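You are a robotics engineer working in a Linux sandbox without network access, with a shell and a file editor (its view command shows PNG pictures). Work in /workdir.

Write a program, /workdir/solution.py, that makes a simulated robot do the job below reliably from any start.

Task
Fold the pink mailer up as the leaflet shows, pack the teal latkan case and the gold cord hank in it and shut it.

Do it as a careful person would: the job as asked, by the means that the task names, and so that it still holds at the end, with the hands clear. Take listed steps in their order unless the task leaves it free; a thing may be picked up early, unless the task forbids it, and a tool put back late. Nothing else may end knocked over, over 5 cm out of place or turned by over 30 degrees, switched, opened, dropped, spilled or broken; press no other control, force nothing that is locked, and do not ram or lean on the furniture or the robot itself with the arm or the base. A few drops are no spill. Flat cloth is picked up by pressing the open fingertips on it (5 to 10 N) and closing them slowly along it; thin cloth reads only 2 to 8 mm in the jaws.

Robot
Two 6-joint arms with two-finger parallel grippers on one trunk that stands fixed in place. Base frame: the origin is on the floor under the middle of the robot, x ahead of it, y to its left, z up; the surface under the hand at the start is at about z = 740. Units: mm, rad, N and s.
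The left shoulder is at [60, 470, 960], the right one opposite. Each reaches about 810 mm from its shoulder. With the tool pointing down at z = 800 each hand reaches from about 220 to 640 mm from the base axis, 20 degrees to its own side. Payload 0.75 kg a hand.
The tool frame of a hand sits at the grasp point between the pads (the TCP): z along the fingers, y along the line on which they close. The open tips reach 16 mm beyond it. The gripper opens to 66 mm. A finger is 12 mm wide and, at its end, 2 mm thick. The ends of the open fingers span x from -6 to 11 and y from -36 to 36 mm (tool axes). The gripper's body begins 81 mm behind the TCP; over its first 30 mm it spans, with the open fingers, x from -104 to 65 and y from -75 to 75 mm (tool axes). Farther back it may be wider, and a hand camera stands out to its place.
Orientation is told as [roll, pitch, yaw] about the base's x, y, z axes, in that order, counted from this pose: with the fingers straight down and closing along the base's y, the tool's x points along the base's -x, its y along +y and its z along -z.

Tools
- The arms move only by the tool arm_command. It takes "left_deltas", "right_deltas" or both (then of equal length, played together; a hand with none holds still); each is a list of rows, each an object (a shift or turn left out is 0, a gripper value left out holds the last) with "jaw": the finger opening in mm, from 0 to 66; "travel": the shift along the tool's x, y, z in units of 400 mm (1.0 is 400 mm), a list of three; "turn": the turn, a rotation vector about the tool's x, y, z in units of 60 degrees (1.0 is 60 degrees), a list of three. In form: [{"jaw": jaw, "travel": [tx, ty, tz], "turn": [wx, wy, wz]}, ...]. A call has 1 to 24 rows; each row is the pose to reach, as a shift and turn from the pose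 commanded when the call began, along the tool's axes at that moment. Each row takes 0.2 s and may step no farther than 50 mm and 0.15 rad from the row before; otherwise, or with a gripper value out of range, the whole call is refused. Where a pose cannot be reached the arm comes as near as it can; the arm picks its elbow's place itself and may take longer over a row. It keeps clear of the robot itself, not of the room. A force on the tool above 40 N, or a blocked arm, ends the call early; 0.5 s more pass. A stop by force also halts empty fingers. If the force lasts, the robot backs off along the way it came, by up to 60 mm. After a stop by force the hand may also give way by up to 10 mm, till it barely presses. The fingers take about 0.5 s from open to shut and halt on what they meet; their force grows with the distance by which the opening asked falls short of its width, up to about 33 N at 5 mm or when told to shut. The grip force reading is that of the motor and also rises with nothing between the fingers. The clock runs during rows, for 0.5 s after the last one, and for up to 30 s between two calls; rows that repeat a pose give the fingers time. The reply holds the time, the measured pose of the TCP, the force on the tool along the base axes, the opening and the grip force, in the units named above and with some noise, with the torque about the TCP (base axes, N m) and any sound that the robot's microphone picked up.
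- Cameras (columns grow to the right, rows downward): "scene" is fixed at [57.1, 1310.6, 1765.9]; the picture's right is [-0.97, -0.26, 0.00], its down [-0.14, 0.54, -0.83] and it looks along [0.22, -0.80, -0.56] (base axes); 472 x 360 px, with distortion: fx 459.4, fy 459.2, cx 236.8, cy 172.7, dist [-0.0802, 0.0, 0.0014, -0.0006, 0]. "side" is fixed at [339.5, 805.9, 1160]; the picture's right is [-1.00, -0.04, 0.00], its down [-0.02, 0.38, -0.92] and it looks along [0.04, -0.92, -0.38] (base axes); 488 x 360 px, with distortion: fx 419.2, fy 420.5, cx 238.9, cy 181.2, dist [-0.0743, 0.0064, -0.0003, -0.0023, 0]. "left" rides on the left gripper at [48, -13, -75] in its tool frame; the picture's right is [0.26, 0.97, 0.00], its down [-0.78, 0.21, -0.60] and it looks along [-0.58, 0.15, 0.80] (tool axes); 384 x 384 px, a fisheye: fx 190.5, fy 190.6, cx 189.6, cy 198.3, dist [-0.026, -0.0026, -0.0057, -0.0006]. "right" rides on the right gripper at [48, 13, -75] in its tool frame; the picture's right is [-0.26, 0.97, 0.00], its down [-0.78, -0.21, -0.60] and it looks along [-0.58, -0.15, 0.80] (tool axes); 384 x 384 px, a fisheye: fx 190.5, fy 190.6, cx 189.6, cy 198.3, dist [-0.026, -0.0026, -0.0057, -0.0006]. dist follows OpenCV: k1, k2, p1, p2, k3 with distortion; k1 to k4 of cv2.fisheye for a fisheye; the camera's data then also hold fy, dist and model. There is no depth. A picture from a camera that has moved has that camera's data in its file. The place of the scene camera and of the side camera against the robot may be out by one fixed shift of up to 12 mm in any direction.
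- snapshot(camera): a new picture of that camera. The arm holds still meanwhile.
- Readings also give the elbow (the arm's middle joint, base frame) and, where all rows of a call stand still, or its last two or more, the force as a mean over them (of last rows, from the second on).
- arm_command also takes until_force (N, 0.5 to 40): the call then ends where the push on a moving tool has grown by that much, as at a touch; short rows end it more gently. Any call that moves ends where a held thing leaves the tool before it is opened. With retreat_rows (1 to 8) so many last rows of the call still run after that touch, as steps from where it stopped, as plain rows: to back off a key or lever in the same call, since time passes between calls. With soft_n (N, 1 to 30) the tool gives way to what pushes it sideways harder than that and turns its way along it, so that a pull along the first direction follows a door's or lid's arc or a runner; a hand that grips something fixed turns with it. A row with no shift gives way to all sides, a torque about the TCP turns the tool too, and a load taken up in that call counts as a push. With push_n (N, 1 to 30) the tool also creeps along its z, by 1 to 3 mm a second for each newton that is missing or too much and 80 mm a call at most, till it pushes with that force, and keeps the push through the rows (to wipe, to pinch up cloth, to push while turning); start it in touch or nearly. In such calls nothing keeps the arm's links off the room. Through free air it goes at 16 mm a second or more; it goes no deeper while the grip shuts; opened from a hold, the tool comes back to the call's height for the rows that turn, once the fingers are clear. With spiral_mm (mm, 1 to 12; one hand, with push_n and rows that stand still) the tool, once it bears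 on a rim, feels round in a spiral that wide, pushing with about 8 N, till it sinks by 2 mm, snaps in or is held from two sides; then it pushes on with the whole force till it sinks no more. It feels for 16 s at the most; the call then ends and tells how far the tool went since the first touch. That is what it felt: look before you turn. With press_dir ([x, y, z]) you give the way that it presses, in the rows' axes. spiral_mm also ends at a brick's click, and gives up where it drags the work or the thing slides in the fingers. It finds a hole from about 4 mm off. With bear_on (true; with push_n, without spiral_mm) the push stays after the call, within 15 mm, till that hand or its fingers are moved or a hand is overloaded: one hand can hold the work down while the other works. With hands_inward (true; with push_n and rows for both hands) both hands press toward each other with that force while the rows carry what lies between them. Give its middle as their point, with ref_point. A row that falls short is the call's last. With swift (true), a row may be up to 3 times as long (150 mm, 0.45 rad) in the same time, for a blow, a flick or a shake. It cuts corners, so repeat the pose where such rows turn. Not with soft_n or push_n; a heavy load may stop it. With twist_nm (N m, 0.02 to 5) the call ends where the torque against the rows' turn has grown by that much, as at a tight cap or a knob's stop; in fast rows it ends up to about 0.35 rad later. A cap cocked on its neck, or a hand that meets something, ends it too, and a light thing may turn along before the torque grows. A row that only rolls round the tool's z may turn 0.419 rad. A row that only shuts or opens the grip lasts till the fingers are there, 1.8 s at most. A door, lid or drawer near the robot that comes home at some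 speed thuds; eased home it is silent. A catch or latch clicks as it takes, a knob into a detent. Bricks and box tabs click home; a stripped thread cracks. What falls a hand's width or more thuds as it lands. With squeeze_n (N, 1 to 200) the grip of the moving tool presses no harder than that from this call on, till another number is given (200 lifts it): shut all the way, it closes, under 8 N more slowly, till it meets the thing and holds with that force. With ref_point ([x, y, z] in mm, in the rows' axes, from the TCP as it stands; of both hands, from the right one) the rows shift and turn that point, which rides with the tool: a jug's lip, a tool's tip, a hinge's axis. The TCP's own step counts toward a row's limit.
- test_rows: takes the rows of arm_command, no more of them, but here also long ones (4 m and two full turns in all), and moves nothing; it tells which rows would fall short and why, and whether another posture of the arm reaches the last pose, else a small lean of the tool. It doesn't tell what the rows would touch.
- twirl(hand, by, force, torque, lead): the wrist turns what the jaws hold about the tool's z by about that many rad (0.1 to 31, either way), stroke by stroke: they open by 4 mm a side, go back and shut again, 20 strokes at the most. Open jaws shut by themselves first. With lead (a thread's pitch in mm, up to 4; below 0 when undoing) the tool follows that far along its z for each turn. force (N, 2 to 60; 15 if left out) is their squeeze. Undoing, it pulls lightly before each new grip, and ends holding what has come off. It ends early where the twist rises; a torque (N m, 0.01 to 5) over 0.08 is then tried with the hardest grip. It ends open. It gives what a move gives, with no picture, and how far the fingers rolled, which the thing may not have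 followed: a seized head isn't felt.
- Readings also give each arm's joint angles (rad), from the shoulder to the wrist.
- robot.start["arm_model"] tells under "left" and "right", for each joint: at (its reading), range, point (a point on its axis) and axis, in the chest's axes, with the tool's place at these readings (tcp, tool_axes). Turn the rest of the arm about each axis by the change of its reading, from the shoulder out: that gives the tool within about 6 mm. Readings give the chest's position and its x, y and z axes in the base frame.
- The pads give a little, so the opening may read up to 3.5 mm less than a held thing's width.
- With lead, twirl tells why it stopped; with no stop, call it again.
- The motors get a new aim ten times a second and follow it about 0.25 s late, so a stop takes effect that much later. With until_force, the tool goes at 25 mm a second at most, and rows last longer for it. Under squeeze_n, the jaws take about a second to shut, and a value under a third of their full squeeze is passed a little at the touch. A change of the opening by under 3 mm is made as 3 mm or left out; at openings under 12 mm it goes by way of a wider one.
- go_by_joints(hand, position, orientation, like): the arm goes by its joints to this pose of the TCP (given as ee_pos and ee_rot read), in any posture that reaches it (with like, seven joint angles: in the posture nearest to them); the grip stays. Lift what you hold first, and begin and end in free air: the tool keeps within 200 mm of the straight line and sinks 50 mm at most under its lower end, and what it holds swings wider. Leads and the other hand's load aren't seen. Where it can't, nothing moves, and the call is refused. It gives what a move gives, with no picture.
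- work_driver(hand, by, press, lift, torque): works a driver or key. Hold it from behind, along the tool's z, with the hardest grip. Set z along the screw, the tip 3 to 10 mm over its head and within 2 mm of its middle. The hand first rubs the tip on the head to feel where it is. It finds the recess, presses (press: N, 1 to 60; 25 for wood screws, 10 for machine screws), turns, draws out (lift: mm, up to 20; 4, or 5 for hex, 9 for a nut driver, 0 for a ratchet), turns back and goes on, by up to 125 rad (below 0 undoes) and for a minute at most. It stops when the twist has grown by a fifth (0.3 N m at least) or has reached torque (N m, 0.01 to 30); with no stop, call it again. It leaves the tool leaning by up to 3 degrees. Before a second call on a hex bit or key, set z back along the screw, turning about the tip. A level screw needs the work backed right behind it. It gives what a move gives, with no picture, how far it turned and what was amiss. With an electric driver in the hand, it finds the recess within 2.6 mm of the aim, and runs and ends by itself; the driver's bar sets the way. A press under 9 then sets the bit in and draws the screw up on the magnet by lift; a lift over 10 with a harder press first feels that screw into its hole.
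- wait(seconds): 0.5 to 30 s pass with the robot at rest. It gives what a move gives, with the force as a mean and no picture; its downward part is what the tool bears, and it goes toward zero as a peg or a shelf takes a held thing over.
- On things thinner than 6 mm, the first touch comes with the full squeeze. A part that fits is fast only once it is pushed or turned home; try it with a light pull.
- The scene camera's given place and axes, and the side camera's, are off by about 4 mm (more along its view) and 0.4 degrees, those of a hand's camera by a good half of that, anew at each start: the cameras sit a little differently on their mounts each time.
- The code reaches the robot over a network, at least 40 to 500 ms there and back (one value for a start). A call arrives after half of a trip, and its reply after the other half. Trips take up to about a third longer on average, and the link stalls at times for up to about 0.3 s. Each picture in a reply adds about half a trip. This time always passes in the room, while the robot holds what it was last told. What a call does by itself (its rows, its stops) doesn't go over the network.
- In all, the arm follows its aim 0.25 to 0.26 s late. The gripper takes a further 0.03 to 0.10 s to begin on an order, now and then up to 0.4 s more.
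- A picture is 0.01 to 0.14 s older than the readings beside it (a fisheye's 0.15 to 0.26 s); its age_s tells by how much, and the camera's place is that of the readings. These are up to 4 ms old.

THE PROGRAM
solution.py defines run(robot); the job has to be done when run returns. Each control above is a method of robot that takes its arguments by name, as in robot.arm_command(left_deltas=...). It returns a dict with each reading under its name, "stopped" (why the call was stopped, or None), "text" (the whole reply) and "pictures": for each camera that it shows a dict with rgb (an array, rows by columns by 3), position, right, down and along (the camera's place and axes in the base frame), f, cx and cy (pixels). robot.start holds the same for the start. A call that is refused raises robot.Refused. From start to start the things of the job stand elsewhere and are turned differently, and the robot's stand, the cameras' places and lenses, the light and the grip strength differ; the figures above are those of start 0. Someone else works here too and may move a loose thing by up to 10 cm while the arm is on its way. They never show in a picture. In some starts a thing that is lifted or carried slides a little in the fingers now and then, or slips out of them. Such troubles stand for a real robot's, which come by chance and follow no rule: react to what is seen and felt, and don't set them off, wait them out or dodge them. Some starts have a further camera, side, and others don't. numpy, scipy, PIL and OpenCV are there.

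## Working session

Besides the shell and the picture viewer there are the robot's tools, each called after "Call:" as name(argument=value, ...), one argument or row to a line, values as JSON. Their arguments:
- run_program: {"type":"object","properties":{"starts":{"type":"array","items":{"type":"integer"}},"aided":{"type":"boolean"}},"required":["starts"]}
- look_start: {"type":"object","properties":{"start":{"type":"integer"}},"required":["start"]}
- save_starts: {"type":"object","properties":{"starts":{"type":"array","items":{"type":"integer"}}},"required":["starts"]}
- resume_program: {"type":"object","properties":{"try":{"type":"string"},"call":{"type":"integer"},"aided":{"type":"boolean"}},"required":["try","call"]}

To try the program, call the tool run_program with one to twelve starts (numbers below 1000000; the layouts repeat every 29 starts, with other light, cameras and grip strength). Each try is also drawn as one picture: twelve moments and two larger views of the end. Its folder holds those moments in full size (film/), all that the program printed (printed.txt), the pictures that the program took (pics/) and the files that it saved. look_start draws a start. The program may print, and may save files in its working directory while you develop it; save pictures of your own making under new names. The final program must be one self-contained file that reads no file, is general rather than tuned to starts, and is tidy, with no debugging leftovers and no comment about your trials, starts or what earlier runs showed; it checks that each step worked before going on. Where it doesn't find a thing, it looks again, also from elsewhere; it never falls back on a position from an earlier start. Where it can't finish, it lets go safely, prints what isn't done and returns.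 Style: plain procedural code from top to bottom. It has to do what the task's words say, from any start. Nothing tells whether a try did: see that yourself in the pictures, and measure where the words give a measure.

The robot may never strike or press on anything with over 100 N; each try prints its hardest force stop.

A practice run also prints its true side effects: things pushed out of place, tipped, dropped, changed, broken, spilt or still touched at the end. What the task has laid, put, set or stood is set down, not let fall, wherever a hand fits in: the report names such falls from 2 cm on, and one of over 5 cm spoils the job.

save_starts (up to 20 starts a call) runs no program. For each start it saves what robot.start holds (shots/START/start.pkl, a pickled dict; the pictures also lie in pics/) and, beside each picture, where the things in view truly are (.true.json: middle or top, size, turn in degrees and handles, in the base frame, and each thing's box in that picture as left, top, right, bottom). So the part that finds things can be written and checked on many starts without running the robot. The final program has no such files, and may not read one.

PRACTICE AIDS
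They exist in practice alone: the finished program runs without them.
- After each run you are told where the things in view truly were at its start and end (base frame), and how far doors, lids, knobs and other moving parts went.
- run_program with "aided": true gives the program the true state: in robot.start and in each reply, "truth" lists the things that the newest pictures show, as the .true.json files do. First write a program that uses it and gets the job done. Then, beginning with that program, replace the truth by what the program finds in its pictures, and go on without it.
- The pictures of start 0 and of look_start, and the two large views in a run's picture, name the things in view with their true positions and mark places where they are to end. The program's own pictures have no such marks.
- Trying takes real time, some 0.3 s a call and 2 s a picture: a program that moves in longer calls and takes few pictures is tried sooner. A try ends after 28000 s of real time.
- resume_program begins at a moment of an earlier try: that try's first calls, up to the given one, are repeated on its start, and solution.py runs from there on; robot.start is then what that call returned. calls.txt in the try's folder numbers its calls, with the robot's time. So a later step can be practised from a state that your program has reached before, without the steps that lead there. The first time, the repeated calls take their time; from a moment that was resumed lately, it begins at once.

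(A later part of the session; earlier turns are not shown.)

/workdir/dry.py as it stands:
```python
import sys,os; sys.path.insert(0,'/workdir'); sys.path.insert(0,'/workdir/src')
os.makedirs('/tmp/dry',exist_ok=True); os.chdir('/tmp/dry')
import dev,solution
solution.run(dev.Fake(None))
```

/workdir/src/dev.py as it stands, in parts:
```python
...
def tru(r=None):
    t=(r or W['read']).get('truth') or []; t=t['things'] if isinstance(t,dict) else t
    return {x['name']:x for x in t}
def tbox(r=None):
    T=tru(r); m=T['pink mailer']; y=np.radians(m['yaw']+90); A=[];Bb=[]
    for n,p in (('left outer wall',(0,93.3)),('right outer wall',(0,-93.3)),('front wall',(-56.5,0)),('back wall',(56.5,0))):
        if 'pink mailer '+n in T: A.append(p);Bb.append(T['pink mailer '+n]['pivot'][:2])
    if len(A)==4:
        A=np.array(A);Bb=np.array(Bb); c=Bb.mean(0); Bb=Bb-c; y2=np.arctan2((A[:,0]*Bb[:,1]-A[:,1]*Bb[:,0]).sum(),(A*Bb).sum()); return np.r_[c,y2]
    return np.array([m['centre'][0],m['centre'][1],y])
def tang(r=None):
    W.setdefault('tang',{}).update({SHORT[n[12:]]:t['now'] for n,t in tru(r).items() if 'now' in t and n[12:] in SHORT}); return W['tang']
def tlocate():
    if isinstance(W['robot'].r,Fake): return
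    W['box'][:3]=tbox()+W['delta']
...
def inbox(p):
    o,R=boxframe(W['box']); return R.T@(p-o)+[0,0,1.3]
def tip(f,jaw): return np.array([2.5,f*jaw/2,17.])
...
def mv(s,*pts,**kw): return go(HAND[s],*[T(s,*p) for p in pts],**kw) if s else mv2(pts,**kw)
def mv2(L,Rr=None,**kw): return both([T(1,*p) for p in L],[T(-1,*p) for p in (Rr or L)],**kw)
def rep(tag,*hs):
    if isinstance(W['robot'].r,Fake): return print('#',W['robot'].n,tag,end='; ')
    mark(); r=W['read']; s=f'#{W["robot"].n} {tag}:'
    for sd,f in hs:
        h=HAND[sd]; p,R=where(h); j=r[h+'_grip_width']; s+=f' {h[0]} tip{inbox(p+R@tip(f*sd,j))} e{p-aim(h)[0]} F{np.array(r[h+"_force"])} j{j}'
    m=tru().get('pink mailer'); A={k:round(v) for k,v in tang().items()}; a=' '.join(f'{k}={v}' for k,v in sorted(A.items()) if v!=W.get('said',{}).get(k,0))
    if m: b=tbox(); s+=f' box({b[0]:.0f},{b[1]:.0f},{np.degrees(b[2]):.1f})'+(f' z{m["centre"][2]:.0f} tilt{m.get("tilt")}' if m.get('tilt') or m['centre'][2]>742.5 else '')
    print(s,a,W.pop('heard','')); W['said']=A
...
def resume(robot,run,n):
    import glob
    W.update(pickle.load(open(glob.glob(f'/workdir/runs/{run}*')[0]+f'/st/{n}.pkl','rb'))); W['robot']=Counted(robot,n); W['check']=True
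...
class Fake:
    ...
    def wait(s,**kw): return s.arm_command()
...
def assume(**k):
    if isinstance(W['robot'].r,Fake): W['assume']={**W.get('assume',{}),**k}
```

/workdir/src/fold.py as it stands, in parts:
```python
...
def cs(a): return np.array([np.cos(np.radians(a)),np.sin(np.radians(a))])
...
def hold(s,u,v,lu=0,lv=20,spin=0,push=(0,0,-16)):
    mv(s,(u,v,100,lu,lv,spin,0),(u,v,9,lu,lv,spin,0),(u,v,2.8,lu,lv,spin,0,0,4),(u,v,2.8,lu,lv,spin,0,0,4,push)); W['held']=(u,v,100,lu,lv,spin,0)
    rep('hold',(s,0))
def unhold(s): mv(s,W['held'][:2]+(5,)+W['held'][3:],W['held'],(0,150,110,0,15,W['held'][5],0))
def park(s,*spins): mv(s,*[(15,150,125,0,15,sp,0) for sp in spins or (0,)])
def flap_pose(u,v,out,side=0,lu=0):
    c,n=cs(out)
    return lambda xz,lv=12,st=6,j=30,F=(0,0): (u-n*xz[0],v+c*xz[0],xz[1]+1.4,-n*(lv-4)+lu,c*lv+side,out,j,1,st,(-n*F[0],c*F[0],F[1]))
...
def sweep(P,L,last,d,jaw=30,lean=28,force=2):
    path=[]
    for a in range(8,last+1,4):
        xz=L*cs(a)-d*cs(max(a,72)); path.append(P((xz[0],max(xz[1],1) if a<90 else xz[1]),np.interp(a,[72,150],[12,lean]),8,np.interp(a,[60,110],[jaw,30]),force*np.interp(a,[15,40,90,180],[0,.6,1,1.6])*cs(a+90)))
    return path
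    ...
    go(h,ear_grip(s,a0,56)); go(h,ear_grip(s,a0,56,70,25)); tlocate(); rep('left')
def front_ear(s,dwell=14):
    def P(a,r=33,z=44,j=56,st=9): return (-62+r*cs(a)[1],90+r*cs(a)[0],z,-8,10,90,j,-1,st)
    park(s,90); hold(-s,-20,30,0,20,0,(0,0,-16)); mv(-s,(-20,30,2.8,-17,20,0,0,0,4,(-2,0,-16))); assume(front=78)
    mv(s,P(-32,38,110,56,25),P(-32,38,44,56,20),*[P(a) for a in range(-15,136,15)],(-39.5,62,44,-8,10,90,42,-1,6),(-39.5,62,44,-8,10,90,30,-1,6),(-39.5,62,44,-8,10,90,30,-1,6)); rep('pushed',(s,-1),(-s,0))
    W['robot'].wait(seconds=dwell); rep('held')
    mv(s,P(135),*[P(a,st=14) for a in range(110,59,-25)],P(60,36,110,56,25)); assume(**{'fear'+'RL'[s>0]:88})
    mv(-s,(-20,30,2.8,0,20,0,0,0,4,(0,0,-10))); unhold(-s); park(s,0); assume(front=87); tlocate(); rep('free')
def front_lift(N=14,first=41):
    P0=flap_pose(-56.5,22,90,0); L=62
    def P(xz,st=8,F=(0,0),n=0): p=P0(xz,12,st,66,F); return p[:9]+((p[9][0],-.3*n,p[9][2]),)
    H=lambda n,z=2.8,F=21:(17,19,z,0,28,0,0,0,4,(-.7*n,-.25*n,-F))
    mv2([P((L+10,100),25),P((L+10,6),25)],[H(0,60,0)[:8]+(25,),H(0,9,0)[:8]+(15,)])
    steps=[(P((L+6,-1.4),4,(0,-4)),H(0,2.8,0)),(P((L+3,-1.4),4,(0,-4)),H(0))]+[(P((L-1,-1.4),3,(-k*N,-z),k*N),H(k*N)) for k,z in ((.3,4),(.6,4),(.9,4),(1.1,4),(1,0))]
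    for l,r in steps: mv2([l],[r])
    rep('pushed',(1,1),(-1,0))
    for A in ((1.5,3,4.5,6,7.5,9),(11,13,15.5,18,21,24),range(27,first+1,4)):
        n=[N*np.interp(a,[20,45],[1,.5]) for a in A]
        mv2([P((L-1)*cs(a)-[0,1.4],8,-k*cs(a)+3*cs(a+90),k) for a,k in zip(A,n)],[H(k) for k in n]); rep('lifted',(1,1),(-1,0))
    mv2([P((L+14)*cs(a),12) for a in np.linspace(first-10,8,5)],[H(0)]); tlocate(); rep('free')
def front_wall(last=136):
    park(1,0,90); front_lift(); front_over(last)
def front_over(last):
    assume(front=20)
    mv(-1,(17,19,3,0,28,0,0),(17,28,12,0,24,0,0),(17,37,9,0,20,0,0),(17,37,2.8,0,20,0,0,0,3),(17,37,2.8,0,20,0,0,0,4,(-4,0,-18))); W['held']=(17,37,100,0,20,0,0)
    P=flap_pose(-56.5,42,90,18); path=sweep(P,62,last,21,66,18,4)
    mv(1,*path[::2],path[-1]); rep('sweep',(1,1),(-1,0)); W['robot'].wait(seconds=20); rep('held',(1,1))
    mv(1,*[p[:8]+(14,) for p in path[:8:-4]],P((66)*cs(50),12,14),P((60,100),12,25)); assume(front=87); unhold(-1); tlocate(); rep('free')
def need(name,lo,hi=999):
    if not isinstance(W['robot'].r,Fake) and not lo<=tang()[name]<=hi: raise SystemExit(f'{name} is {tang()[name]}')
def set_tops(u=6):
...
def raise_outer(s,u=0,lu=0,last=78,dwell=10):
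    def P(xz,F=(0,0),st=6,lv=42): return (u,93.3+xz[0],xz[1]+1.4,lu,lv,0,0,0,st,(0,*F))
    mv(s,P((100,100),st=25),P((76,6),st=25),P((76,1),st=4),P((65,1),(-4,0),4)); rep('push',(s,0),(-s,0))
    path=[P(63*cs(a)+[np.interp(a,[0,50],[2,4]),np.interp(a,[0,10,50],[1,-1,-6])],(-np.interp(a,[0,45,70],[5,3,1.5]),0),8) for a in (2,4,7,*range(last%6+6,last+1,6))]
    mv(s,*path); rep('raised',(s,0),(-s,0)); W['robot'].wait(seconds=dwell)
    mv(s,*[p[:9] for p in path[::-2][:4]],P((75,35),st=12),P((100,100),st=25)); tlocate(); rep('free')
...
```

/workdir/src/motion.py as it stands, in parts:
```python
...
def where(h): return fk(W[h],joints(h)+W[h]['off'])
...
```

Call:
resume_program(
  try="057_start18",
  call=58,
  aided=true,
)

```text
start 18: the program crashed; ended at 171 s after 13 calls; force stops 0; side effects: order box is still touched; picture: runs/063_start18/film.png
truly, at the start (base frame, mm): pink mailer middle [314.0, 49.0, 741.0], turned -91.0 degrees; teal latkan case middle [396.0, 345.0, 749.0], turned 25.0 degrees; pink mailer inside top [318.0, 49.0, 743.0], turned -91.0 degrees; gold cord hank middle [410.0, -287.0, 748.0], turned -156.0 degrees; pink mailer left back ear middle [404.0, 162.0, 741.0], turned to 0.0 degrees (shut 90.0, open 0.0); pink mailer left outer wall middle [317.0, 174.0, 741.0], turned to -0.0 degrees (shut 90.0, open 0.0); pink mailer left wall top middle [318.0, 209.0, 741.0], turned to 0.0 degrees (shut 90.0, open 0.0); pink mailer left inner wall middle [319.0, 243.0, 741.0], turned to 0.0 degrees (shut 90.0, open 0.0); pink mailer left lid wing middle [492.0, 150.0, 741.0], turned to 0.0 degrees (shut 90.0, open 0.0); pink mailer back wall middle [402.0, 47.0, 741.0], turned to -0.0 degrees (shut 90.0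, open 0.0); pink mailer left front ear middle [231.0, 166.0, 741.0], turned to -0.0 degrees (shut 90.0, open 0.0); pink mailer lid middle [489.0, 45.0, 741.0], turned to -0.0 degrees (shut 90.0, open 0.0); pink mailer right outer wall middle [311.0, -76.0, 741.0], turned to -0.0 degrees (shut 90.0, open 0.0); pink mailer right wall top middle [310.0, -111.0, 741.0], turned to 0.0 degrees (shut 90.0, open 0.0); pink mailer right front ear middle [225.0, -64.0, 741.0], turned to -0.0 degrees (shut 90.0, open 0.0); pink mailer right inner wall middle [309.0, -145.0, 741.0], turned to 0.0 degrees (shut 90.0, open 0.0)
truly, at the end (base frame, mm): pink mailer middle [380.0, 6.0, 741.0], turned -92.0 degrees; teal latkan case middle [396.0, 345.0, 749.0], turned 25.0 degrees; pink mailer inside top [384.0, 6.0, 743.0], turned -92.0 degrees; gold cord hank middle [410.0, -287.0, 748.0], turned -156.0 degrees; pink mailer front wall middle [293.0, 9.0, 742.0], turned to 0.1 degrees (shut 90.0, open 0.0); pink mailer back wall middle [464.0, 3.0, 758.0], turned to 30.5 degrees (shut 90.0, open 0.0); pink mailer right back ear middle [447.0, -90.0, 778.0], turned to 82.9 degrees (shut 90.0, open 0.0); pink mailer right outer wall middle [376.0, -119.0, 742.0], turned to 0.1 degrees (shut 90.0, open 0.0); pink mailer left front ear middle [298.0, 124.0, 742.0], turned to 0.1 degrees (shut 90.0, open 0.0); pink mailer right wall top middle [375.0, -154.0, 742.0], turned to 0.1 degrees (shut 90.0, open 0.0); pink mailer right front ear middle [290.0, -106.0, 742.0], turned to 0.0 degrees (shut 90.0, open 0.0); pink mailer left back ear middle [453.0, 93.0, 778.0], turned to 91.6 degrees (shut 90.0, open 0.0); pink mailer lid middle [538.0, 0.0, 801.0], turned to -0.2 degrees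 (shut 90.0, open 0.0); pink mailer left outer wall middle [385.0, 131.0, 742.0], turned to 0.1 degrees (shut 90.0, open 0.0); pink mailer right inner wall middle [373.0, -188.0, 742.0], turned to 0.0 degrees (shut 90.0, open 0.0); pink mailer right lid wing middle [535.0, -105.0, 801.0], turned to 0.0 degrees (shut 90.0, open 0.0)
truly, parts that move: pink mailer left back ear turns from 90 (shut) to 0 (open) degrees: 0 at the start, 0 to 91.6 on the way, 91.6 at the end; pink mailer left outer wall turns from 90 (shut) to 0 (open) degrees: -0 at the start, -0 to 0.1 on the way, 0.1 at the end; pink mailer left wall top turns from 90 (shut) to 0 (open) degrees: 0 at the start, 0 to 0.1 on the way, 0.1 at the end; pink mailer left inner wall turns from 90 (shut) to 0 (open) degrees: 0 at the start, 0 to 0 on the way, 0 at the end; pink mailer left lid wing turns from 90 (shut) to 0 (open) degrees: 0 at the start, 0 to 0 on the way, 0 at the end; pink mailer back wall turns from 90 (shut) to 0 (open) degrees: -0 at the start, -0 to 30.5 on the way, 30.5 at the end; pink mailer left front ear turns from 90 (shut) to 0 (open) degrees: -0 at the start, -0 to 0.1 on the way, 0.1 at the end; pink mailer lid turns from 90 (shut) to 0 (open) degrees: -0 at the start, -0.2 to -0 on the way, -0.2 at the end
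#67 pushed: l tip[-117.    19.8    0.5] e[ 0.5 -3.   0.7] F[-13.    4.9  -2.1] j66.0 r tip[ 18.8 -20.6   2.4] e[ 1.7 -1.8 -0.4] F[10.  -0.6 30.1] j0.0 box(380,6,-1.5) back=30 
#68 lifted: l tip[-116.7   20.1    6.1] e[ 0.1 -2.1 -3.5] F[-12.1   1.1  -3.4] j66.0 r tip[ 19.4 -20.4   2.9] e[ 2.3 -1.5  0. ] F[11.3 -1.4 27.2] j0.0 box(380,6,-1.5) front=5 

   near at #69 of 6 rows: {'hands rail': (8, 5)}
#69 lifted: l tip[-99.   26.3  20.8] e[13.   4.5 -3.7] F[ 0.9  1.6 -3.2] j66.0 r tip[ 18.  -20.1   2.7] e[ 1.  -1.2 -0.2] F[ 7.7 -1.5 22.4] j0.0 box(380,6,-2.1) front=0 

   near at #70 of 4 rows: {'hands rail': (5, 2)}
#70 lifted: l tip[-93.   26.1  32.9] e[10.7  4.3 -5.2] F[ 0.1  0.7 -2.4] j66.0 r tip[ 18.6 -20.7   2.5] e[ 1.5 -1.7 -0.3] F[ 4.8 -4.6 22.8] j0.0 box(380,6,-2.1)  

   near at #71 of 6 rows: {'hands rail': (11, 0)}
#71 free: box(380,6,-2.1)  
front is 0.1
```

```bash
cd /workdir && cat > solution.py <<'E'
import sys; sys.path.insert(0,'/workdir/src')
from fold import *
def run(robot):
    resume(robot,'063',68); W['check']=False
    P0=flap_pose(-56.5,22,90,0); L=62; N=14
    def P(xz,st=8,F=(0,0),n=0): p=P0(xz,12,st,66,F); return p[:9]+((p[9][0],-.3*n,p[9][2]),)
    H=lambda n,z=2.8,F=21:(17,19,z,0,28,0,0,0,4,(-.7*n,-.25*n,-F))
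    for a in (9,11,13,15.5,18,21,24,27,31,35):
        k=N*np.interp(a,[20,45],[1,.5])
        mv2([P((L-1)*cs(a)-[0,1.4],8,-k*cs(a)+3*cs(a+90),k)],[H(k)])
        p,R=where('left'); t=inbox(p+R@tip(1,66)); f=tang()['front']; d=np.array([-56.5-t[0],t[2]-1.4])
        print(a,f,'rad %.1f up %.1f v %.1f'%(d@cs(f),d@cs(f+90),t[1]),np.array(W['read']['left_force']),p-aim('left')[0],tbox()[:2],tru()['pink mailer'].get('tilt'))
        if f<1: break
E
```

```text
(no output)
```

Call:
resume_program(
  try="063_start18",
  call=68,
  aided=true,
)

```text
start 18: the program ran to its end; ended at 172 s after 7 calls; force stops 0; side effects: order box is still touched; picture: runs/064_start18/film.png
truly, at the start (base frame, mm): pink mailer middle [314.0, 49.0, 741.0], turned -91.0 degrees; teal latkan case middle [396.0, 345.0, 749.0], turned 25.0 degrees; pink mailer inside top [318.0, 49.0, 743.0], turned -91.0 degrees; gold cord hank middle [410.0, -287.0, 748.0], turned -156.0 degrees; pink mailer left back ear middle [404.0, 162.0, 741.0], turned to 0.0 degrees (shut 90.0, open 0.0); pink mailer left outer wall middle [317.0, 174.0, 741.0], turned to -0.0 degrees (shut 90.0, open 0.0); pink mailer left wall top middle [318.0, 209.0, 741.0], turned to 0.0 degrees (shut 90.0, open 0.0); pink mailer left inner wall middle [319.0, 243.0, 741.0], turned to 0.0 degrees (shut 90.0, open 0.0); pink mailer left lid wing middle [492.0, 150.0, 741.0], turned to 0.0 degrees (shut 90.0, open 0.0); pink mailer back wall middle [402.0, 47.0, 741.0], turned to -0.0 degrees (shut 90.0, open 0.0); pink mailer left front ear middle [231.0, 166.0, 741.0], turned to -0.0 degrees (shut 90.0, open 0.0); pink mailer lid middle [489.0, 45.0, 741.0], turned to -0.0 degrees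 (shut 90.0, open 0.0); pink mailer right outer wall middle [311.0, -76.0, 741.0], turned to -0.0 degrees (shut 90.0, open 0.0); pink mailer right wall top middle [310.0, -111.0, 741.0], turned to 0.0 degrees (shut 90.0, open 0.0); pink mailer right front ear middle [225.0, -64.0, 741.0], turned to -0.0 degrees (shut 90.0, open 0.0); pink mailer right inner wall middle [309.0, -145.0, 741.0], turned to 0.0 degrees (shut 90.0, open 0.0)
truly, at the end (base frame, mm): pink mailer middle [380.0, 6.0, 741.0], turned -92.0 degrees; teal latkan case middle [396.0, 345.0, 749.0], turned 25.0 degrees; pink mailer inside top [384.0, 6.0, 743.0], turned -92.0 degrees; gold cord hank middle [410.0, -287.0, 748.0], turned -156.0 degrees; pink mailer front wall middle [293.0, 9.0, 742.0], turned to 0.0 degrees (shut 90.0, open 0.0); pink mailer back wall middle [464.0, 3.0, 758.0], turned to 30.5 degrees (shut 90.0, open 0.0); pink mailer right back ear middle [447.0, -90.0, 778.0], turned to 82.9 degrees (shut 90.0, open 0.0); pink mailer right outer wall middle [376.0, -119.0, 742.0], turned to 0.1 degrees (shut 90.0, open 0.0); pink mailer left front ear middle [298.0, 124.0, 742.0], turned to 0.1 degrees (shut 90.0, open 0.0); pink mailer left outer wall middle [385.0, 131.0, 742.0], turned to 0.1 degrees (shut 90.0, open 0.0); pink mailer right wall top middle [375.0, -154.0, 742.0], turned to 0.1 degrees (shut 90.0, open 0.0); pink mailer right front ear middle [290.0, -106.0, 742.0], turned to 0.0 degrees (shut 90.0, open 0.0); pink mailer left back ear middle [453.0, 92.0, 778.0], turned to 91.6 degrees (shut 90.0, open 0.0); pink mailer lid middle [538.0, 0.0, 801.0], turned to -0.2 degrees (shut 90.0, open 0.0); pink mailer left wall top middle [386.0, 166.0, 742.0], turned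 to 0.1 degrees (shut 90.0, open 0.0); pink mailer right inner wall middle [373.0, -188.0, 742.0], turned to 0.0 degrees (shut 90.0, open 0.0)
truly, parts that move: pink mailer left back ear turns from 90 (shut) to 0 (open) degrees: 0 at the start, 0 to 91.6 on the way, 91.6 at the end; pink mailer left outer wall turns from 90 (shut) to 0 (open) degrees: -0 at the start, -0 to 0.1 on the way, 0.1 at the end; pink mailer left wall top turns from 90 (shut) to 0 (open) degrees: 0 at the start, 0 to 0.1 on the way, 0.1 at the end; pink mailer left inner wall turns from 90 (shut) to 0 (open) degrees: 0 at the start, 0 to 0 on the way, 0 at the end; pink mailer left lid wing turns from 90 (shut) to 0 (open) degrees: 0 at the start, 0 to 0 on the way, 0 at the end; pink mailer back wall turns from 90 (shut) to 0 (open) degrees: -0 at the start, -0 to 30.5 on the way, 30.5 at the end; pink mailer left front ear turns from 90 (shut) to 0 (open) degrees: -0 at the start, -0 to 0.1 on the way, 0.1 at the end; pink mailer lid turns from 90 (shut) to 0 (open) degrees: -0 at the start, -0.2 to -0 on the way, -0.2 at the end
9 5.9 rad 60.6 up -1.1 v 19.9 [-13.3   2.5  -3.2] [-0.1 -2.4 -3. ] [379.5   5.5] 0
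11 6.3 rad 59.5 up -0.4 v 19.9 [-11.5  -0.8  -3.4] [ 0.7 -2.4 -4.1] [379.5   5.5] 0
13 7.8 rad 59.9 up -1.0 v 19.9 [-11.5  -0.7  -4.2] [-0.  -2.4 -5.3] [379.5   5.5] 0
15.5 9.4 rad 60.0 up -0.3 v 19.5 [-11.8  -0.8  -3.6] [-0.5 -2.7 -5.4] [379.5   5.5] 0
18 11.9 rad 60.3 up 0.0 v 19.4 [-10.8  -1.7  -4.1] [-0.9 -2.8 -5.1] [379.5   5.5] 0
21 13.5 rad 60.4 up -0.2 v 19.5 [-11.4  -2.6  -4. ] [-1.8 -2.6 -6.7] [379.5   5.5] 0
24 0.0 rad 41.1 up 20.4 v 27.0 [ 0.7  1.4 -2.2] [14.5  5.1 -2.7] [380.5   6. ] 0
```

```bash
cd /workdir
python3 - <<'E'
s=open('src/fold.py').read()
a=s.index('def front_lift'); b=s.index('def front_wall')
s=s[:a]+'''def front_lift(N=9,first=45):
    L=62
    def P(xz,st=8,F=(0,0),side=0,turn=8):
        return (-56.5-xz[0]-5*cs(max(turn,0))[1],18+5*cs(side)[0],xz[1]+1.4-5*cs(side)[1],-8,side,90+turn,66,1,st,(-F[0],.25*F[0],F[1]))
    H=lambda n,z=2.8,F=20:(17,19,z,0,28,0,0,0,4,(-.6*n,-.2*n,-F))
    def up(a,n=N,side=0,turn=8): return P((L-1)*cs(a)-[0,1.4],8,-n*cs(a)+2*cs(a+90),side,turn)
    mv2([P((L+10,100),25),P((L+10,6),25)],[H(0,60,0)[:8]+(25,),H(0,9,0)[:8]+(15,)])
    for l,r in [(P((L+6,-1.4),4,(0,-4)),H(0,2.8,0)),(P((L+3,-1.4),4,(0,-4)),H(0))]: mv2([l],[r])
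    K=((.4,4),(.8,4),(1.1,4),(1.1,2),(1,0)); mv2([P((L-1,-1.4),3,(-k*N,-z)) for k,z in K],[H(k*N) for k,z in K]); rep('pushed',(1,1),(-1,0))
    mv(1,*[up(a) for a in (1.5,3,4.5,6,7.5,9)]); rep('lifted',(1,1))
    mv(1,*[up(9,N,sd) for sd in range(2,21,2)]); rep('rolled',(1,1))
    mv(1,*[up(9,N,20,t) for t in range(6,-7,-2)]); rep('turned',(1,1))
    for A in ((11,13,15.5,18,21,24),range(27,first+1,3)):
        n=[N*np.interp(a,[20,45],[1,.5]) for a in A]
        mv2([up(a,k,20,-6) for a,k in zip(A,n)],[H(k) for k in n]); rep('lifted',(1,1),(-1,0))
    mv2([P((L+14)*cs(a),12,(0,0),20,0) for a in np.linspace(first-10,10,5)],[H(0)]); tlocate(); rep('free')
'''+s[b:]
open('src/fold.py','w').write(s)
E
cat > solution.py <<'E'
import sys; sys.path.insert(0,'/workdir/src')
from fold import *
def run(robot):
    resume(robot,'057',58); mv(-1,(17,26,5,0,17,0,0),(17,26,40,0,17,0,0)); tlocate()
    front_lift(); need('front',8); front_over(136); need('front',80)
    front_ear(1); need('fearL',60); front_ear(-1)
E
python3 dry.py 2>&1 | grep -E "near|Error"
```

```text
   near at #61 of 3 rows: {'l platform': (4, 0)}
   near at #69 of 6 rows: {'l platform': (3, 5)}
   near at #78 of 3 rows: {'r fing-front': (-10, 2)}
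   near at #83 of 3 rows: {'r eye-front': (4, 0)}
   near at #88 of 3 rows: {'l q4': (0.28, 2), 'l fing-front': (-10, 2)}
   near at #93 of 3 rows: {'l eye-front': (4, 0)}
```

Call:
resume_program(
  try="057_start18",
  call=58,
  aided=true,
)

```text
start 18: the program crashed; ended at 212 s after 17 calls; force stops 0; side effects: none; picture: runs/065_start18/film.png
truly, at the start (base frame, mm): pink mailer middle [314.0, 49.0, 741.0], turned -91.0 degrees; teal latkan case middle [396.0, 345.0, 749.0], turned 25.0 degrees; pink mailer inside top [318.0, 49.0, 743.0], turned -91.0 degrees; gold cord hank middle [410.0, -287.0, 748.0], turned -156.0 degrees; pink mailer left back ear middle [404.0, 162.0, 741.0], turned to 0.0 degrees (shut 90.0, open 0.0); pink mailer left outer wall middle [317.0, 174.0, 741.0], turned to -0.0 degrees (shut 90.0, open 0.0); pink mailer left wall top middle [318.0, 209.0, 741.0], turned to 0.0 degrees (shut 90.0, open 0.0); pink mailer left inner wall middle [319.0, 243.0, 741.0], turned to 0.0 degrees (shut 90.0, open 0.0); pink mailer left lid wing middle [492.0, 150.0, 741.0], turned to 0.0 degrees (shut 90.0, open 0.0); pink mailer back wall middle [402.0, 47.0, 741.0], turned to -0.0 degrees (shut 90.0, open 0.0); pink mailer left front ear middle [231.0, 166.0, 741.0], turned to -0.0 degrees (shut 90.0, open 0.0); pink mailer lid middle [489.0, 45.0, 741.0], turned to -0.0 degrees (shut 90.0, open 0.0); pink mailer right outer wall middle [311.0, -76.0, 741.0], turned to -0.0 degrees (shut 90.0, open 0.0); pink mailer right wall top middle [310.0, -111.0, 741.0], turned to 0.0 degrees (shut 90.0, open 0.0); pink mailer right front ear middle [225.0, -64.0, 741.0], turned to -0.0 degrees (shut 90.0, open 0.0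); pink mailer right inner wall middle [309.0, -145.0, 741.0], turned to 0.0 degrees (shut 90.0, open 0.0)
truly, at the end (base frame, mm): pink mailer middle [383.0, 4.0, 742.0], turned -93.0 degrees; teal latkan case middle [396.0, 345.0, 749.0], turned 25.0 degrees; pink mailer inside top [387.0, 4.0, 743.0], turned -93.0 degrees; gold cord hank middle [410.0, -287.0, 748.0], turned -156.0 degrees; pink mailer front wall middle [316.0, 7.0, 771.0], turned to 71.0 degrees (shut 90.0, open 0.0); pink mailer left front ear middle [322.0, 122.0, 770.0], turned to -0.7 degrees (shut 90.0, open 0.0); pink mailer right wall top middle [374.0, -156.0, 742.0], turned to 0.1 degrees (shut 90.0, open 0.0); pink mailer right front ear middle [310.0, -107.0, 770.0], turned to -0.7 degrees (shut 90.0, open 0.0); pink mailer right outer wall middle [376.0, -121.0, 742.0], turned to 0.0 degrees (shut 90.0, open 0.0); pink mailer right inner wall middle [373.0, -190.0, 742.0], turned to 0.0 degrees (shut 90.0, open 0.0); pink mailer right back ear middle [448.0, -93.0, 778.0], turned to 83.0 degrees (shut 90.0, open 0.0); pink mailer left outer wall middle [389.0, 129.0, 742.0], turned to 0.0 degrees (shut 90.0, open 0.0); pink mailer right lid wing middle [536.0, -109.0, 801.0], turned to 0.0 degrees (shut 90.0, open 0.0); pink mailer left wall top middle [391.0, 164.0, 742.0], turned to 0.1 degrees (shut 90.0, open 0.0); pink mailer left back ear middle [457.0, 89.0, 778.0], turned to 91.6 degrees (shut 90.0, open 0.0); pink mailer back wall middle [466.0, 0.0, 758.0], turned to 30.5 degrees (shut 90.0, open 0.0)
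truly, parts that move: pink mailer left back ear turns from 90 (shut) to 0 (open) degrees: 0 at the start, 0 to 91.6 on the way, 91.6 at the end; pink mailer left outer wall turns from 90 (shut) to 0 (open) degrees: -0 at the start, -0 to 0.1 on the way, 0 at the end; pink mailer left wall top turns from 90 (shut) to 0 (open) degrees: 0 at the start, 0 to 0.1 on the way, 0.1 at the end; pink mailer left inner wall turns from 90 (shut) to 0 (open) degrees: 0 at the start, 0 to 0 on the way, -0 at the end; pink mailer left lid wing turns from 90 (shut) to 0 (open) degrees: 0 at the start, 0 to 0 on the way, 0 at the end; pink mailer back wall turns from 90 (shut) to 0 (open) degrees: -0 at the start, -0 to 30.5 on the way, 30.5 at the end; pink mailer left front ear turns from 90 (shut) to 0 (open) degrees: -0 at the start, -11.2 to 0.1 on the way, -0.7 at the end; pink mailer lid turns from 90 (shut) to 0 (open) degrees: -0 at the start, -0.3 to -0 on the way, -0.3 at the end

   near at #61 of 3 rows: {'l platform': (4, 0)}
#63 pushed: l tip[-117.    23.5    0.5] e[ 1.3 -0.3  0.6] F[-10.7   6.   -1.7] j66.0 r tip[ 19.6 -20.3   3. ] e[ 2.5 -1.4  0.2] F[ 8.7  0.  25.6] j0.0 box(380,6,-1.5) back=30 
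#64 lifted: l tip[-117.2   23.3    5. ] e[ 0.3 -0.2 -4.6] F[-8.7  1.4 -3.5] j66.0 box(380,6,-1.5) front=4 
#65 rolled: l tip[-117.9   23.8    3.6] e[-0.4  0.9 -4.1] F[-4.7 -4.3 -3.5] j66.0 box(380,6,-1.5) front=5 
#66 turned: l tip[-116.3   23.5    8. ] e[0.5 0.6 0.2] F[-10.8   7.7   1.5] j66.0 box(380,6,-1.5) front=8 
#67 lifted: l tip[-115.    24.    15.1] e[-2.7  0.9 -8. ] F[-8.6 -0.9 -5. ] j66.0 r tip[ 18.9 -20.1   2.5] e[ 1.8 -1.2 -0.3] F[ 6.5  0.4 25.9] j0.0 box(380,6,-1.5) front=15 
#68 lifted: l tip[-107.5   24.4   31.8] e[ -7.5   1.3 -10.1] F[-9.6  1.8 -3. ] j66.0 r tip[ 19.6 -20.6   2.2] e[ 2.5 -1.7 -0.6] F[-0.8 -2.  27.1] j0.0 box(380,6,-1.9) front=31 

   near at #69 of 6 rows: {'l platform': (4, 5)}
#69 free: box(380,6,-2.1) front=11 
#72 sweep: l tip[-26.8  39.7  30.8] e[ 0.7 -2.2  1. ] F[-7.3  2.6  7.5] j31.2 r tip[ 17.3 -37.1   2.5] e[ 0.2 -0.1 -0.3] F[ 9.5  3.9 27.9] j0.0 box(383,4,-3.1) fearL=-4 fearR=-4 front=137 
#73 held: l tip[-25.5  39.3  28.6] e[ 2.  -2.7 -1.1] F[-5.8  2.   7.4] j31.2 box(383,4,-3.1) fearL=-11 fearR=-11 front=140 
#75 free: box(383,4,-3.1) fearL=-1 fearR=-1 front=71 
front is 71.0
```

```bash
cd /workdir && grep -E "^#" runs/025*/printed.txt | cut -c1-230 | tail -22; cat runs/025*/solution.py | tail -22; sed -n 70,76p runs/065*/calls.txt
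```

```text
#65 sweep: l tip[-29.8  40.   31.6] e[-0.1 -1.9 -0.2] F[-8.9  4.7  7.8] j31.2 r tip[ 17.6 -39.    2.3] e[ 0.5 -1.9 -0.4] F[10.6  4.9 23.3] j0.0 box(376,0,-2.1) fearL=-4 fearR=-4 front=137 
#66 held: l tip[-27.5  39.3  30.5] e[ 2.3 -2.5 -1.3] F[-7.4  1.9  6.2] j31.5 box(376,0,-2.1) fearL=-12 fearR=-12 front=141 
#68 free: box(376,0,-2.1) fearL=0 fearR=0 front=84 
#70 held: l tip[-26.4  41.5  30.6] e[ 3.1 -0.5 -1.1] F[-7.1  4.8  6.9] j30.9 box(376,-0,-2.2) fearL=-13 fearR=-13 front=141 
#72 free: box(375,-0,-2.5) fearL=-1 fearR=-1 front=84 
#75 held: l tip[-25.9  42.   29.9] e[ 3.4  0.1 -1.9] F[-6.7  4.   7.3] j30.6 box(375,-1,-2.5) fearL=-18 fearR=-18 front=143 
#77 free: box(375,-1,-2.5) fearL=-6 fearR=-6 front=85 
#82 held: l tip[-25.6  41.8  29.9] e[ 3.6 -0.2 -1.8] F[-5.3  1.3  6. ] j30.6 box(374,-1,-2.8) fearL=-17 fearR=-17 front=142 
#84 free: box(374,-1,-2.8) fearL=-6 fearR=-6 front=85 
#85 later: box(374,-1,-2.8)  
#86 free: box(374,-1,-2.8) front=80 
#90 hold: r tip[ 15.  -30.5   3. ] e[-3.  -0.3  0.2] F[ 0.3  1.9 21.2] j0.0 box(373,1,-3.1)  
#92 pushed: l tip[-34.9  66.   44.6] e[-1.7 -0.6  0.5] F[-3.6  4.1  1.8] j55.8 r tip[ 15.2 -30.7   2.9] e[-2.9 -0.6  0.1] F[ 0.8  0.2 22.9] j0.0 box(373,1,-3.2) fearL=0 front=123 topL=1 
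#93 pinched: l tip[-56.3  61.3  42.5] e[-1.3 -0.7 -1.5] F[-4.   4.6  0.6] j0.0 box(373,1,-3.2) front=102 
#96 free: box(374,1,-3.4) fearL=1 front=85 
#101 hold: l tip[14.9 30.1  3.2] e[-3.   0.2  0.4] F[ 0.3 -0.5 25.9] j0.0 box(374,0,-3.4)  
#103 pushed: r tip[-34.4 -66.4  43.5] e[-0.9  0.4 -0.4] F[-3.2 -5.1  1.8] j55.5 l tip[14.9 31.1  3.4] e[-3.   1.1  0.6] F[-0.4  1.5 23. ] j0.0 box(374,0,-3.4) fearL=0 fearR=1 front=119 topR=1 
#104 pinched: r tip[-55.4 -62.   42.3] e[-0.4  0.1 -1.7] F[-4.3 -4.1  1. ] j0.0 box(374,0,-3.4) front=98 
#107 free: box(375,0,-3.2) front=85 
import sys; sys.path.insert(0,'/workdir/src')
from fold import *
def run(robot):
    resume(robot,'024',62)
    mv(-1,(17,26,10,0,17,0,0)); mv(-1,(17,37,10,0,20,0,0),(17,37,2.8,0,20,0,0,0,4),(17,37,2.8,0,20,0,0,0,4,(-4,0,-22)))
    P=flap_pose(-56.5,42,90,18)
    path=sweep(P,62,132,21,66,18,4)
    mv(1,*path[::2],path[-1]); rep('sweep',(1,1),(-1,0))
    for t in (1,1,2,4):
        for i in range(t): W["robot"].wait(seconds=20)
        rep('held',(1,1))
        mv(1,*[p[:8]+(14,) for p in path[:10:-4]]); W["robot"].wait(seconds=2); rep('free')
        if t<4: mv(1,*path[14::2],path[-1])
    W["robot"].wait(seconds=30); rep('later')
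    mv(1,P((66)*cs(55),12,14),P((50,100),12,25)); tlocate(); rep('free'); shot('left','side'); assume(front=85)
    if tang()['front']<70 and not isinstance(robot,Fake): return
    unhold(-1); hold(-1,18,30,5); front_ear(1); assume(fearL=92); unhold(-1); park(1,0); park(-1,0,90)
    hold(1,18,30,5); front_ear(-1); assume(fearR=92); unhold(1); park(-1,0); shot('left','right','side')
70 176.5 s arm_command
71 180.1 s arm_command
72 183.7 s arm_command
73 204.6 s wait
74 208.1 s arm_command
75 211.7 s arm_command
```

```bash
cd /workdir
python3 - <<'E'
s=open('src/fold.py').read()
s=s.replace("""    mv(1,*[p[:8]+(14,) for p in path[:8:-4]],P((66)*cs(50),12,14),P((60,100),12,25)); assume(front=87); unhold(-1); tlocate(); rep('free')""","""    front_exit(path,P)
def front_exit(path,P):
    mv(1,*[p[:8]+(14,) for p in path[:20:-4]],P((18,46),14,14,50),P((26,60),12,14,60),P((26,100),12,25,60)); assume(front=87); unhold(-1); tlocate(); rep('free')""")
open('src/fold.py','w').write(s)
E
cat > solution.py <<'E'
import sys; sys.path.insert(0,'/workdir/src')
from fold import *
def run(robot):
    resume(robot,'065',73); P=flap_pose(-56.5,42,90,18); path=sweep(P,62,140,21,66,18,6)
    mv(1,path[-1]); W['robot'].wait(seconds=15); rep('more',(1,1))
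    front_exit(path,P); need('front',80)
    front_ear(1); need('fearL',60); front_ear(-1)
E
python3 dry.py 2>&1 | grep -E "near|Error"
```

```text
   near at #80 of 3 rows: {'r fing-front': (-10, 2)}
   near at #85 of 3 rows: {'r eye-front': (4, 0)}
   near at #90 of 3 rows: {'l q4': (0.27, 2), 'l fing-front': (-10, 2)}
   near at #95 of 3 rows: {'l eye-front': (4, 0)}
```

Call:
resume_program(
  try="065_start18",
  call=73,
  aided=true,
)

```text
start 18: the program ran to its end; ended at 315 s after 24 calls; force stops 0; side effects: none; picture: runs/066_start18/film.png
truly, at the start (base frame, mm): pink mailer middle [314.0, 49.0, 741.0], turned -91.0 degrees; teal latkan case middle [396.0, 345.0, 749.0], turned 25.0 degrees; pink mailer inside top [318.0, 49.0, 743.0], turned -91.0 degrees; gold cord hank middle [410.0, -287.0, 748.0], turned -156.0 degrees; pink mailer left back ear middle [404.0, 162.0, 741.0], turned to 0.0 degrees (shut 90.0, open 0.0); pink mailer left outer wall middle [317.0, 174.0, 741.0], turned to -0.0 degrees (shut 90.0, open 0.0); pink mailer left wall top middle [318.0, 209.0, 741.0], turned to 0.0 degrees (shut 90.0, open 0.0); pink mailer left inner wall middle [319.0, 243.0, 741.0], turned to 0.0 degrees (shut 90.0, open 0.0); pink mailer left lid wing middle [492.0, 150.0, 741.0], turned to 0.0 degrees (shut 90.0, open 0.0); pink mailer back wall middle [402.0, 47.0, 741.0], turned to -0.0 degrees (shut 90.0, open 0.0); pink mailer left front ear middle [231.0, 166.0, 741.0], turned to -0.0 degrees (shut 90.0, open 0.0); pink mailer lid middle [489.0, 45.0, 741.0], turned to -0.0 degrees (shut 90.0, open 0.0); pink mailer right outer wall middle [311.0, -76.0, 741.0], turned to -0.0 degrees (shut 90.0, open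 0.0); pink mailer right wall top middle [310.0, -111.0, 741.0], turned to 0.0 degrees (shut 90.0, open 0.0); pink mailer right front ear middle [225.0, -64.0, 741.0], turned to -0.0 degrees (shut 90.0, open 0.0); pink mailer right inner wall middle [309.0, -145.0, 741.0], turned to 0.0 degrees (shut 90.0, open 0.0)
truly, at the end (base frame, mm): pink mailer middle [386.0, 3.0, 742.0], turned -95.0 degrees; teal latkan case middle [396.0, 345.0, 749.0], turned 25.0 degrees; pink mailer inside top [390.0, 3.0, 743.0], turned -95.0 degrees; gold cord hank middle [410.0, -287.0, 748.0], turned -156.0 degrees; pink mailer left front ear middle [352.0, 98.0, 778.0], turned to 85.5 degrees (shut 90.0, open 0.0); pink mailer left wall top middle [400.0, 163.0, 742.0], turned to 0.1 degrees (shut 90.0, open 0.0); pink mailer left outer wall middle [397.0, 128.0, 742.0], turned to 0.0 degrees (shut 90.0, open 0.0); pink mailer left inner wall middle [403.0, 197.0, 742.0], turned to -0.0 degrees (shut 90.0, open 0.0); pink mailer left back ear middle [463.0, 86.0, 778.0], turned to 91.6 degrees (shut 90.0, open 0.0); pink mailer right back ear middle [448.0, -95.0, 778.0], turned to 83.0 degrees (shut 90.0, open 0.0); pink mailer right front ear middle [336.0, -86.0, 778.0], turned to 83.4 degrees (shut 90.0, open 0.0); pink mailer right wall top middle [372.0, -156.0, 742.0], turned to 0.1 degrees (shut 90.0, open 0.0); pink mailer right outer wall middle [375.0, -121.0, 742.0], turned to 0.0 degrees (shut 90.0, open 0.0); pink mailer right inner wall middle [369.0, -190.0, 742.0], turned to 0.0 degrees (shut 90.0, open 0.0); pink mailer right lid wing middle [535.0, -115.0, 801.0], turned to 0.0 degrees (shut 90.0, open 0.0); pink mailer left lid wing middle [553.0, 94.0, 801.0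], turned to 0.0 degrees (shut 90.0, open 0.0)
truly, parts that move: pink mailer left back ear turns from 90 (shut) to 0 (open) degrees: 0 at the start, 0 to 91.6 on the way, 91.6 at the end; pink mailer left outer wall turns from 90 (shut) to 0 (open) degrees: -0 at the start, -0 to 0.1 on the way, 0 at the end; pink mailer left wall top turns from 90 (shut) to 0 (open) degrees: 0 at the start, 0 to 0.1 on the way, 0.1 at the end; pink mailer left inner wall turns from 90 (shut) to 0 (open) degrees: 0 at the start, 0 to 0 on the way, -0 at the end; pink mailer left lid wing turns from 90 (shut) to 0 (open) degrees: 0 at the start, 0 to 0 on the way, 0 at the end; pink mailer back wall turns from 90 (shut) to 0 (open) degrees: -0 at the start, -0 to 30.5 on the way, 30.5 at the end; pink mailer left front ear turns from 90 (shut) to 0 (open) degrees: -0 at the start, -22.2 to 145.8 on the way, 85.5 at the end; pink mailer lid turns from 90 (shut) to 0 (open) degrees: -0 at the start, -0.3 to -0 on the way, -0.3 at the end
#75 more: l tip[-23.8  39.5  26.2] e[ 1.8 -2.5 -1.4] F[-7.9  2.1  9. ] j31.2 box(383,4,-3.1) fearL=-22 fearR=-22 front=144 
#77 free: box(382,4,-3.3) fearL=-9 fearR=-9 front=86 
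#79 hold: r tip[-22.  -30.9   2.5] e[-1.9 -0.7 -0.2] F[-0.4 -0.8 26. ] j0.0 box(383,4,-3.1)  

   near at #80 of 3 rows: {'r fing-front': (-10, 2)}
#82 pushed: l tip[-39.1  62.5  44.7] e[0.6 0.4 0.7] F[-2.2  4.3  0.2] j29.7 r tip[-21.5 -31.4   3.9] e[-1.5 -1.3  1.1] F[ 0.3 -1.5 17.8] j0.0 box(385,3,-5.0) fearL=146 front=73 
#83 held: box(385,3,-5.0) front=75 

   near at #85 of 3 rows: {'r eye-front': (4, 0)}
#87 free: box(386,4,-5.0) fearL=86 front=71 
#89 hold: l tip[-22.   31.3   2.9] e[-1.8  1.4  0.1] F[ 3.8 -1.6 24. ] j0.0 box(386,4,-5.0)  

   near at #90 of 3 rows: {'l q4': (0.28, 2), 'l eye-front': (1, 2)}
#92 pushed: r tip[-40.1 -62.2  42.5] e[-0.5 -0.  -1.4] F[-3.2 -4.5  0. ] j29.7 l tip[-21.9  31.3   5.7] e[-1.8  1.4  2.9] F[ 2.1  1.6 18.1] j0.0 box(386,4,-5.0) fearR=142 front=74 
#93 held: box(386,4,-5.0) front=75 

   near at #95 of 3 rows: {'l eye-front': (4, 0)}
#97 free: box(386,3,-5.0) fearR=83 front=72
```

```bash
cd /workdir
python3 - <<'E'
s=open('src/fold.py').read()
a=s.index('def front_ear'); b=s.index('def front_lift')
s=s[:a]+'''def front_ear(s,dwell=14):
    def P(a,r=33,z=44,j=56,st=9): return (-62+r*cs(a)[1],90+r*cs(a)[0],z,-8,10,90,j,-1,st)
    H=lambda lu:(-20,30,2.8,lu,20,0,0,0,4,(-2,0,-16))
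    park(s,90); hold(-s,-20,30,0,20,0,(0,0,-16)); mv(-s,H(-15)); assume(front=78)
    mv(s,P(-32,38,110,56,25),P(-32,38,44,56,20),*[P(a) for a in range(-15,91,15)]); mv(-s,H(0)); rep('half',(s,-1))
    mv(s,P(105),P(120),*[(-35.5,62,44,-8,10,90,j,-1,6) for j in (44,32,25,25)]); rep('pushed',(s,-1),(-s,0))
    W['robot'].wait(seconds=dwell); rep('held')
    mv(s,*[(u,62,44,-8,10,90,j,1,6) for u,j in ((-60,34),(-59,44),(-58,54),(-57,62),(-57,62),(-63,62))],(-66,62,110,-8,10,90,62,1,25)); assume(**{'fear'+'RL'[s>0]:88})
    unhold(-s); park(s,0); assume(front=87); tlocate(); rep('free')
'''+s[b:]
s=s.replace("def front_wall(last=136)","def front_wall(last=140)").replace("path=sweep(P,62,last,21,66,18,4)","path=sweep(P,62,last,21,66,18,5.5)")
open('src/fold.py','w').write(s)
E
cat > solution.py <<'E'
import sys; sys.path.insert(0,'/workdir/src')
from fold import *
def run(robot):
    resume(robot,'066',77)
    front_ear(1); need('fearL',70); need('front',82); front_ear(-1); need('front',82)
    set_tops(); need('topL',55); need('topR',55)
    park(1); hold(-1,12,34,0,18,0,(0,-2,-15)); raise_outer(1); unhold(-1); assume(outerL=43)
E
python3 dry.py 2>&1 | grep -E "near|Error"
```

```text
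   near at #80 of 3 rows: {'r fing-front': (-7, 2)}
   near at #82 of 3 rows: {'r eye-front': (5, 0)}
   near at #86 of 12 rows: {'hands eye': (10, 6)}
   near at #90 of 3 rows: {'l fing-front': (-8, 2)}
   near at #92 of 3 rows: {'l eye-front': (5, 0)}
   near at #96 of 12 rows: {'hands eye': (10, 6)}
   near at #105 of 10 rows: {'l fing-fearL': (0, 4), 'r fing-fearR': (0, 4)}
```

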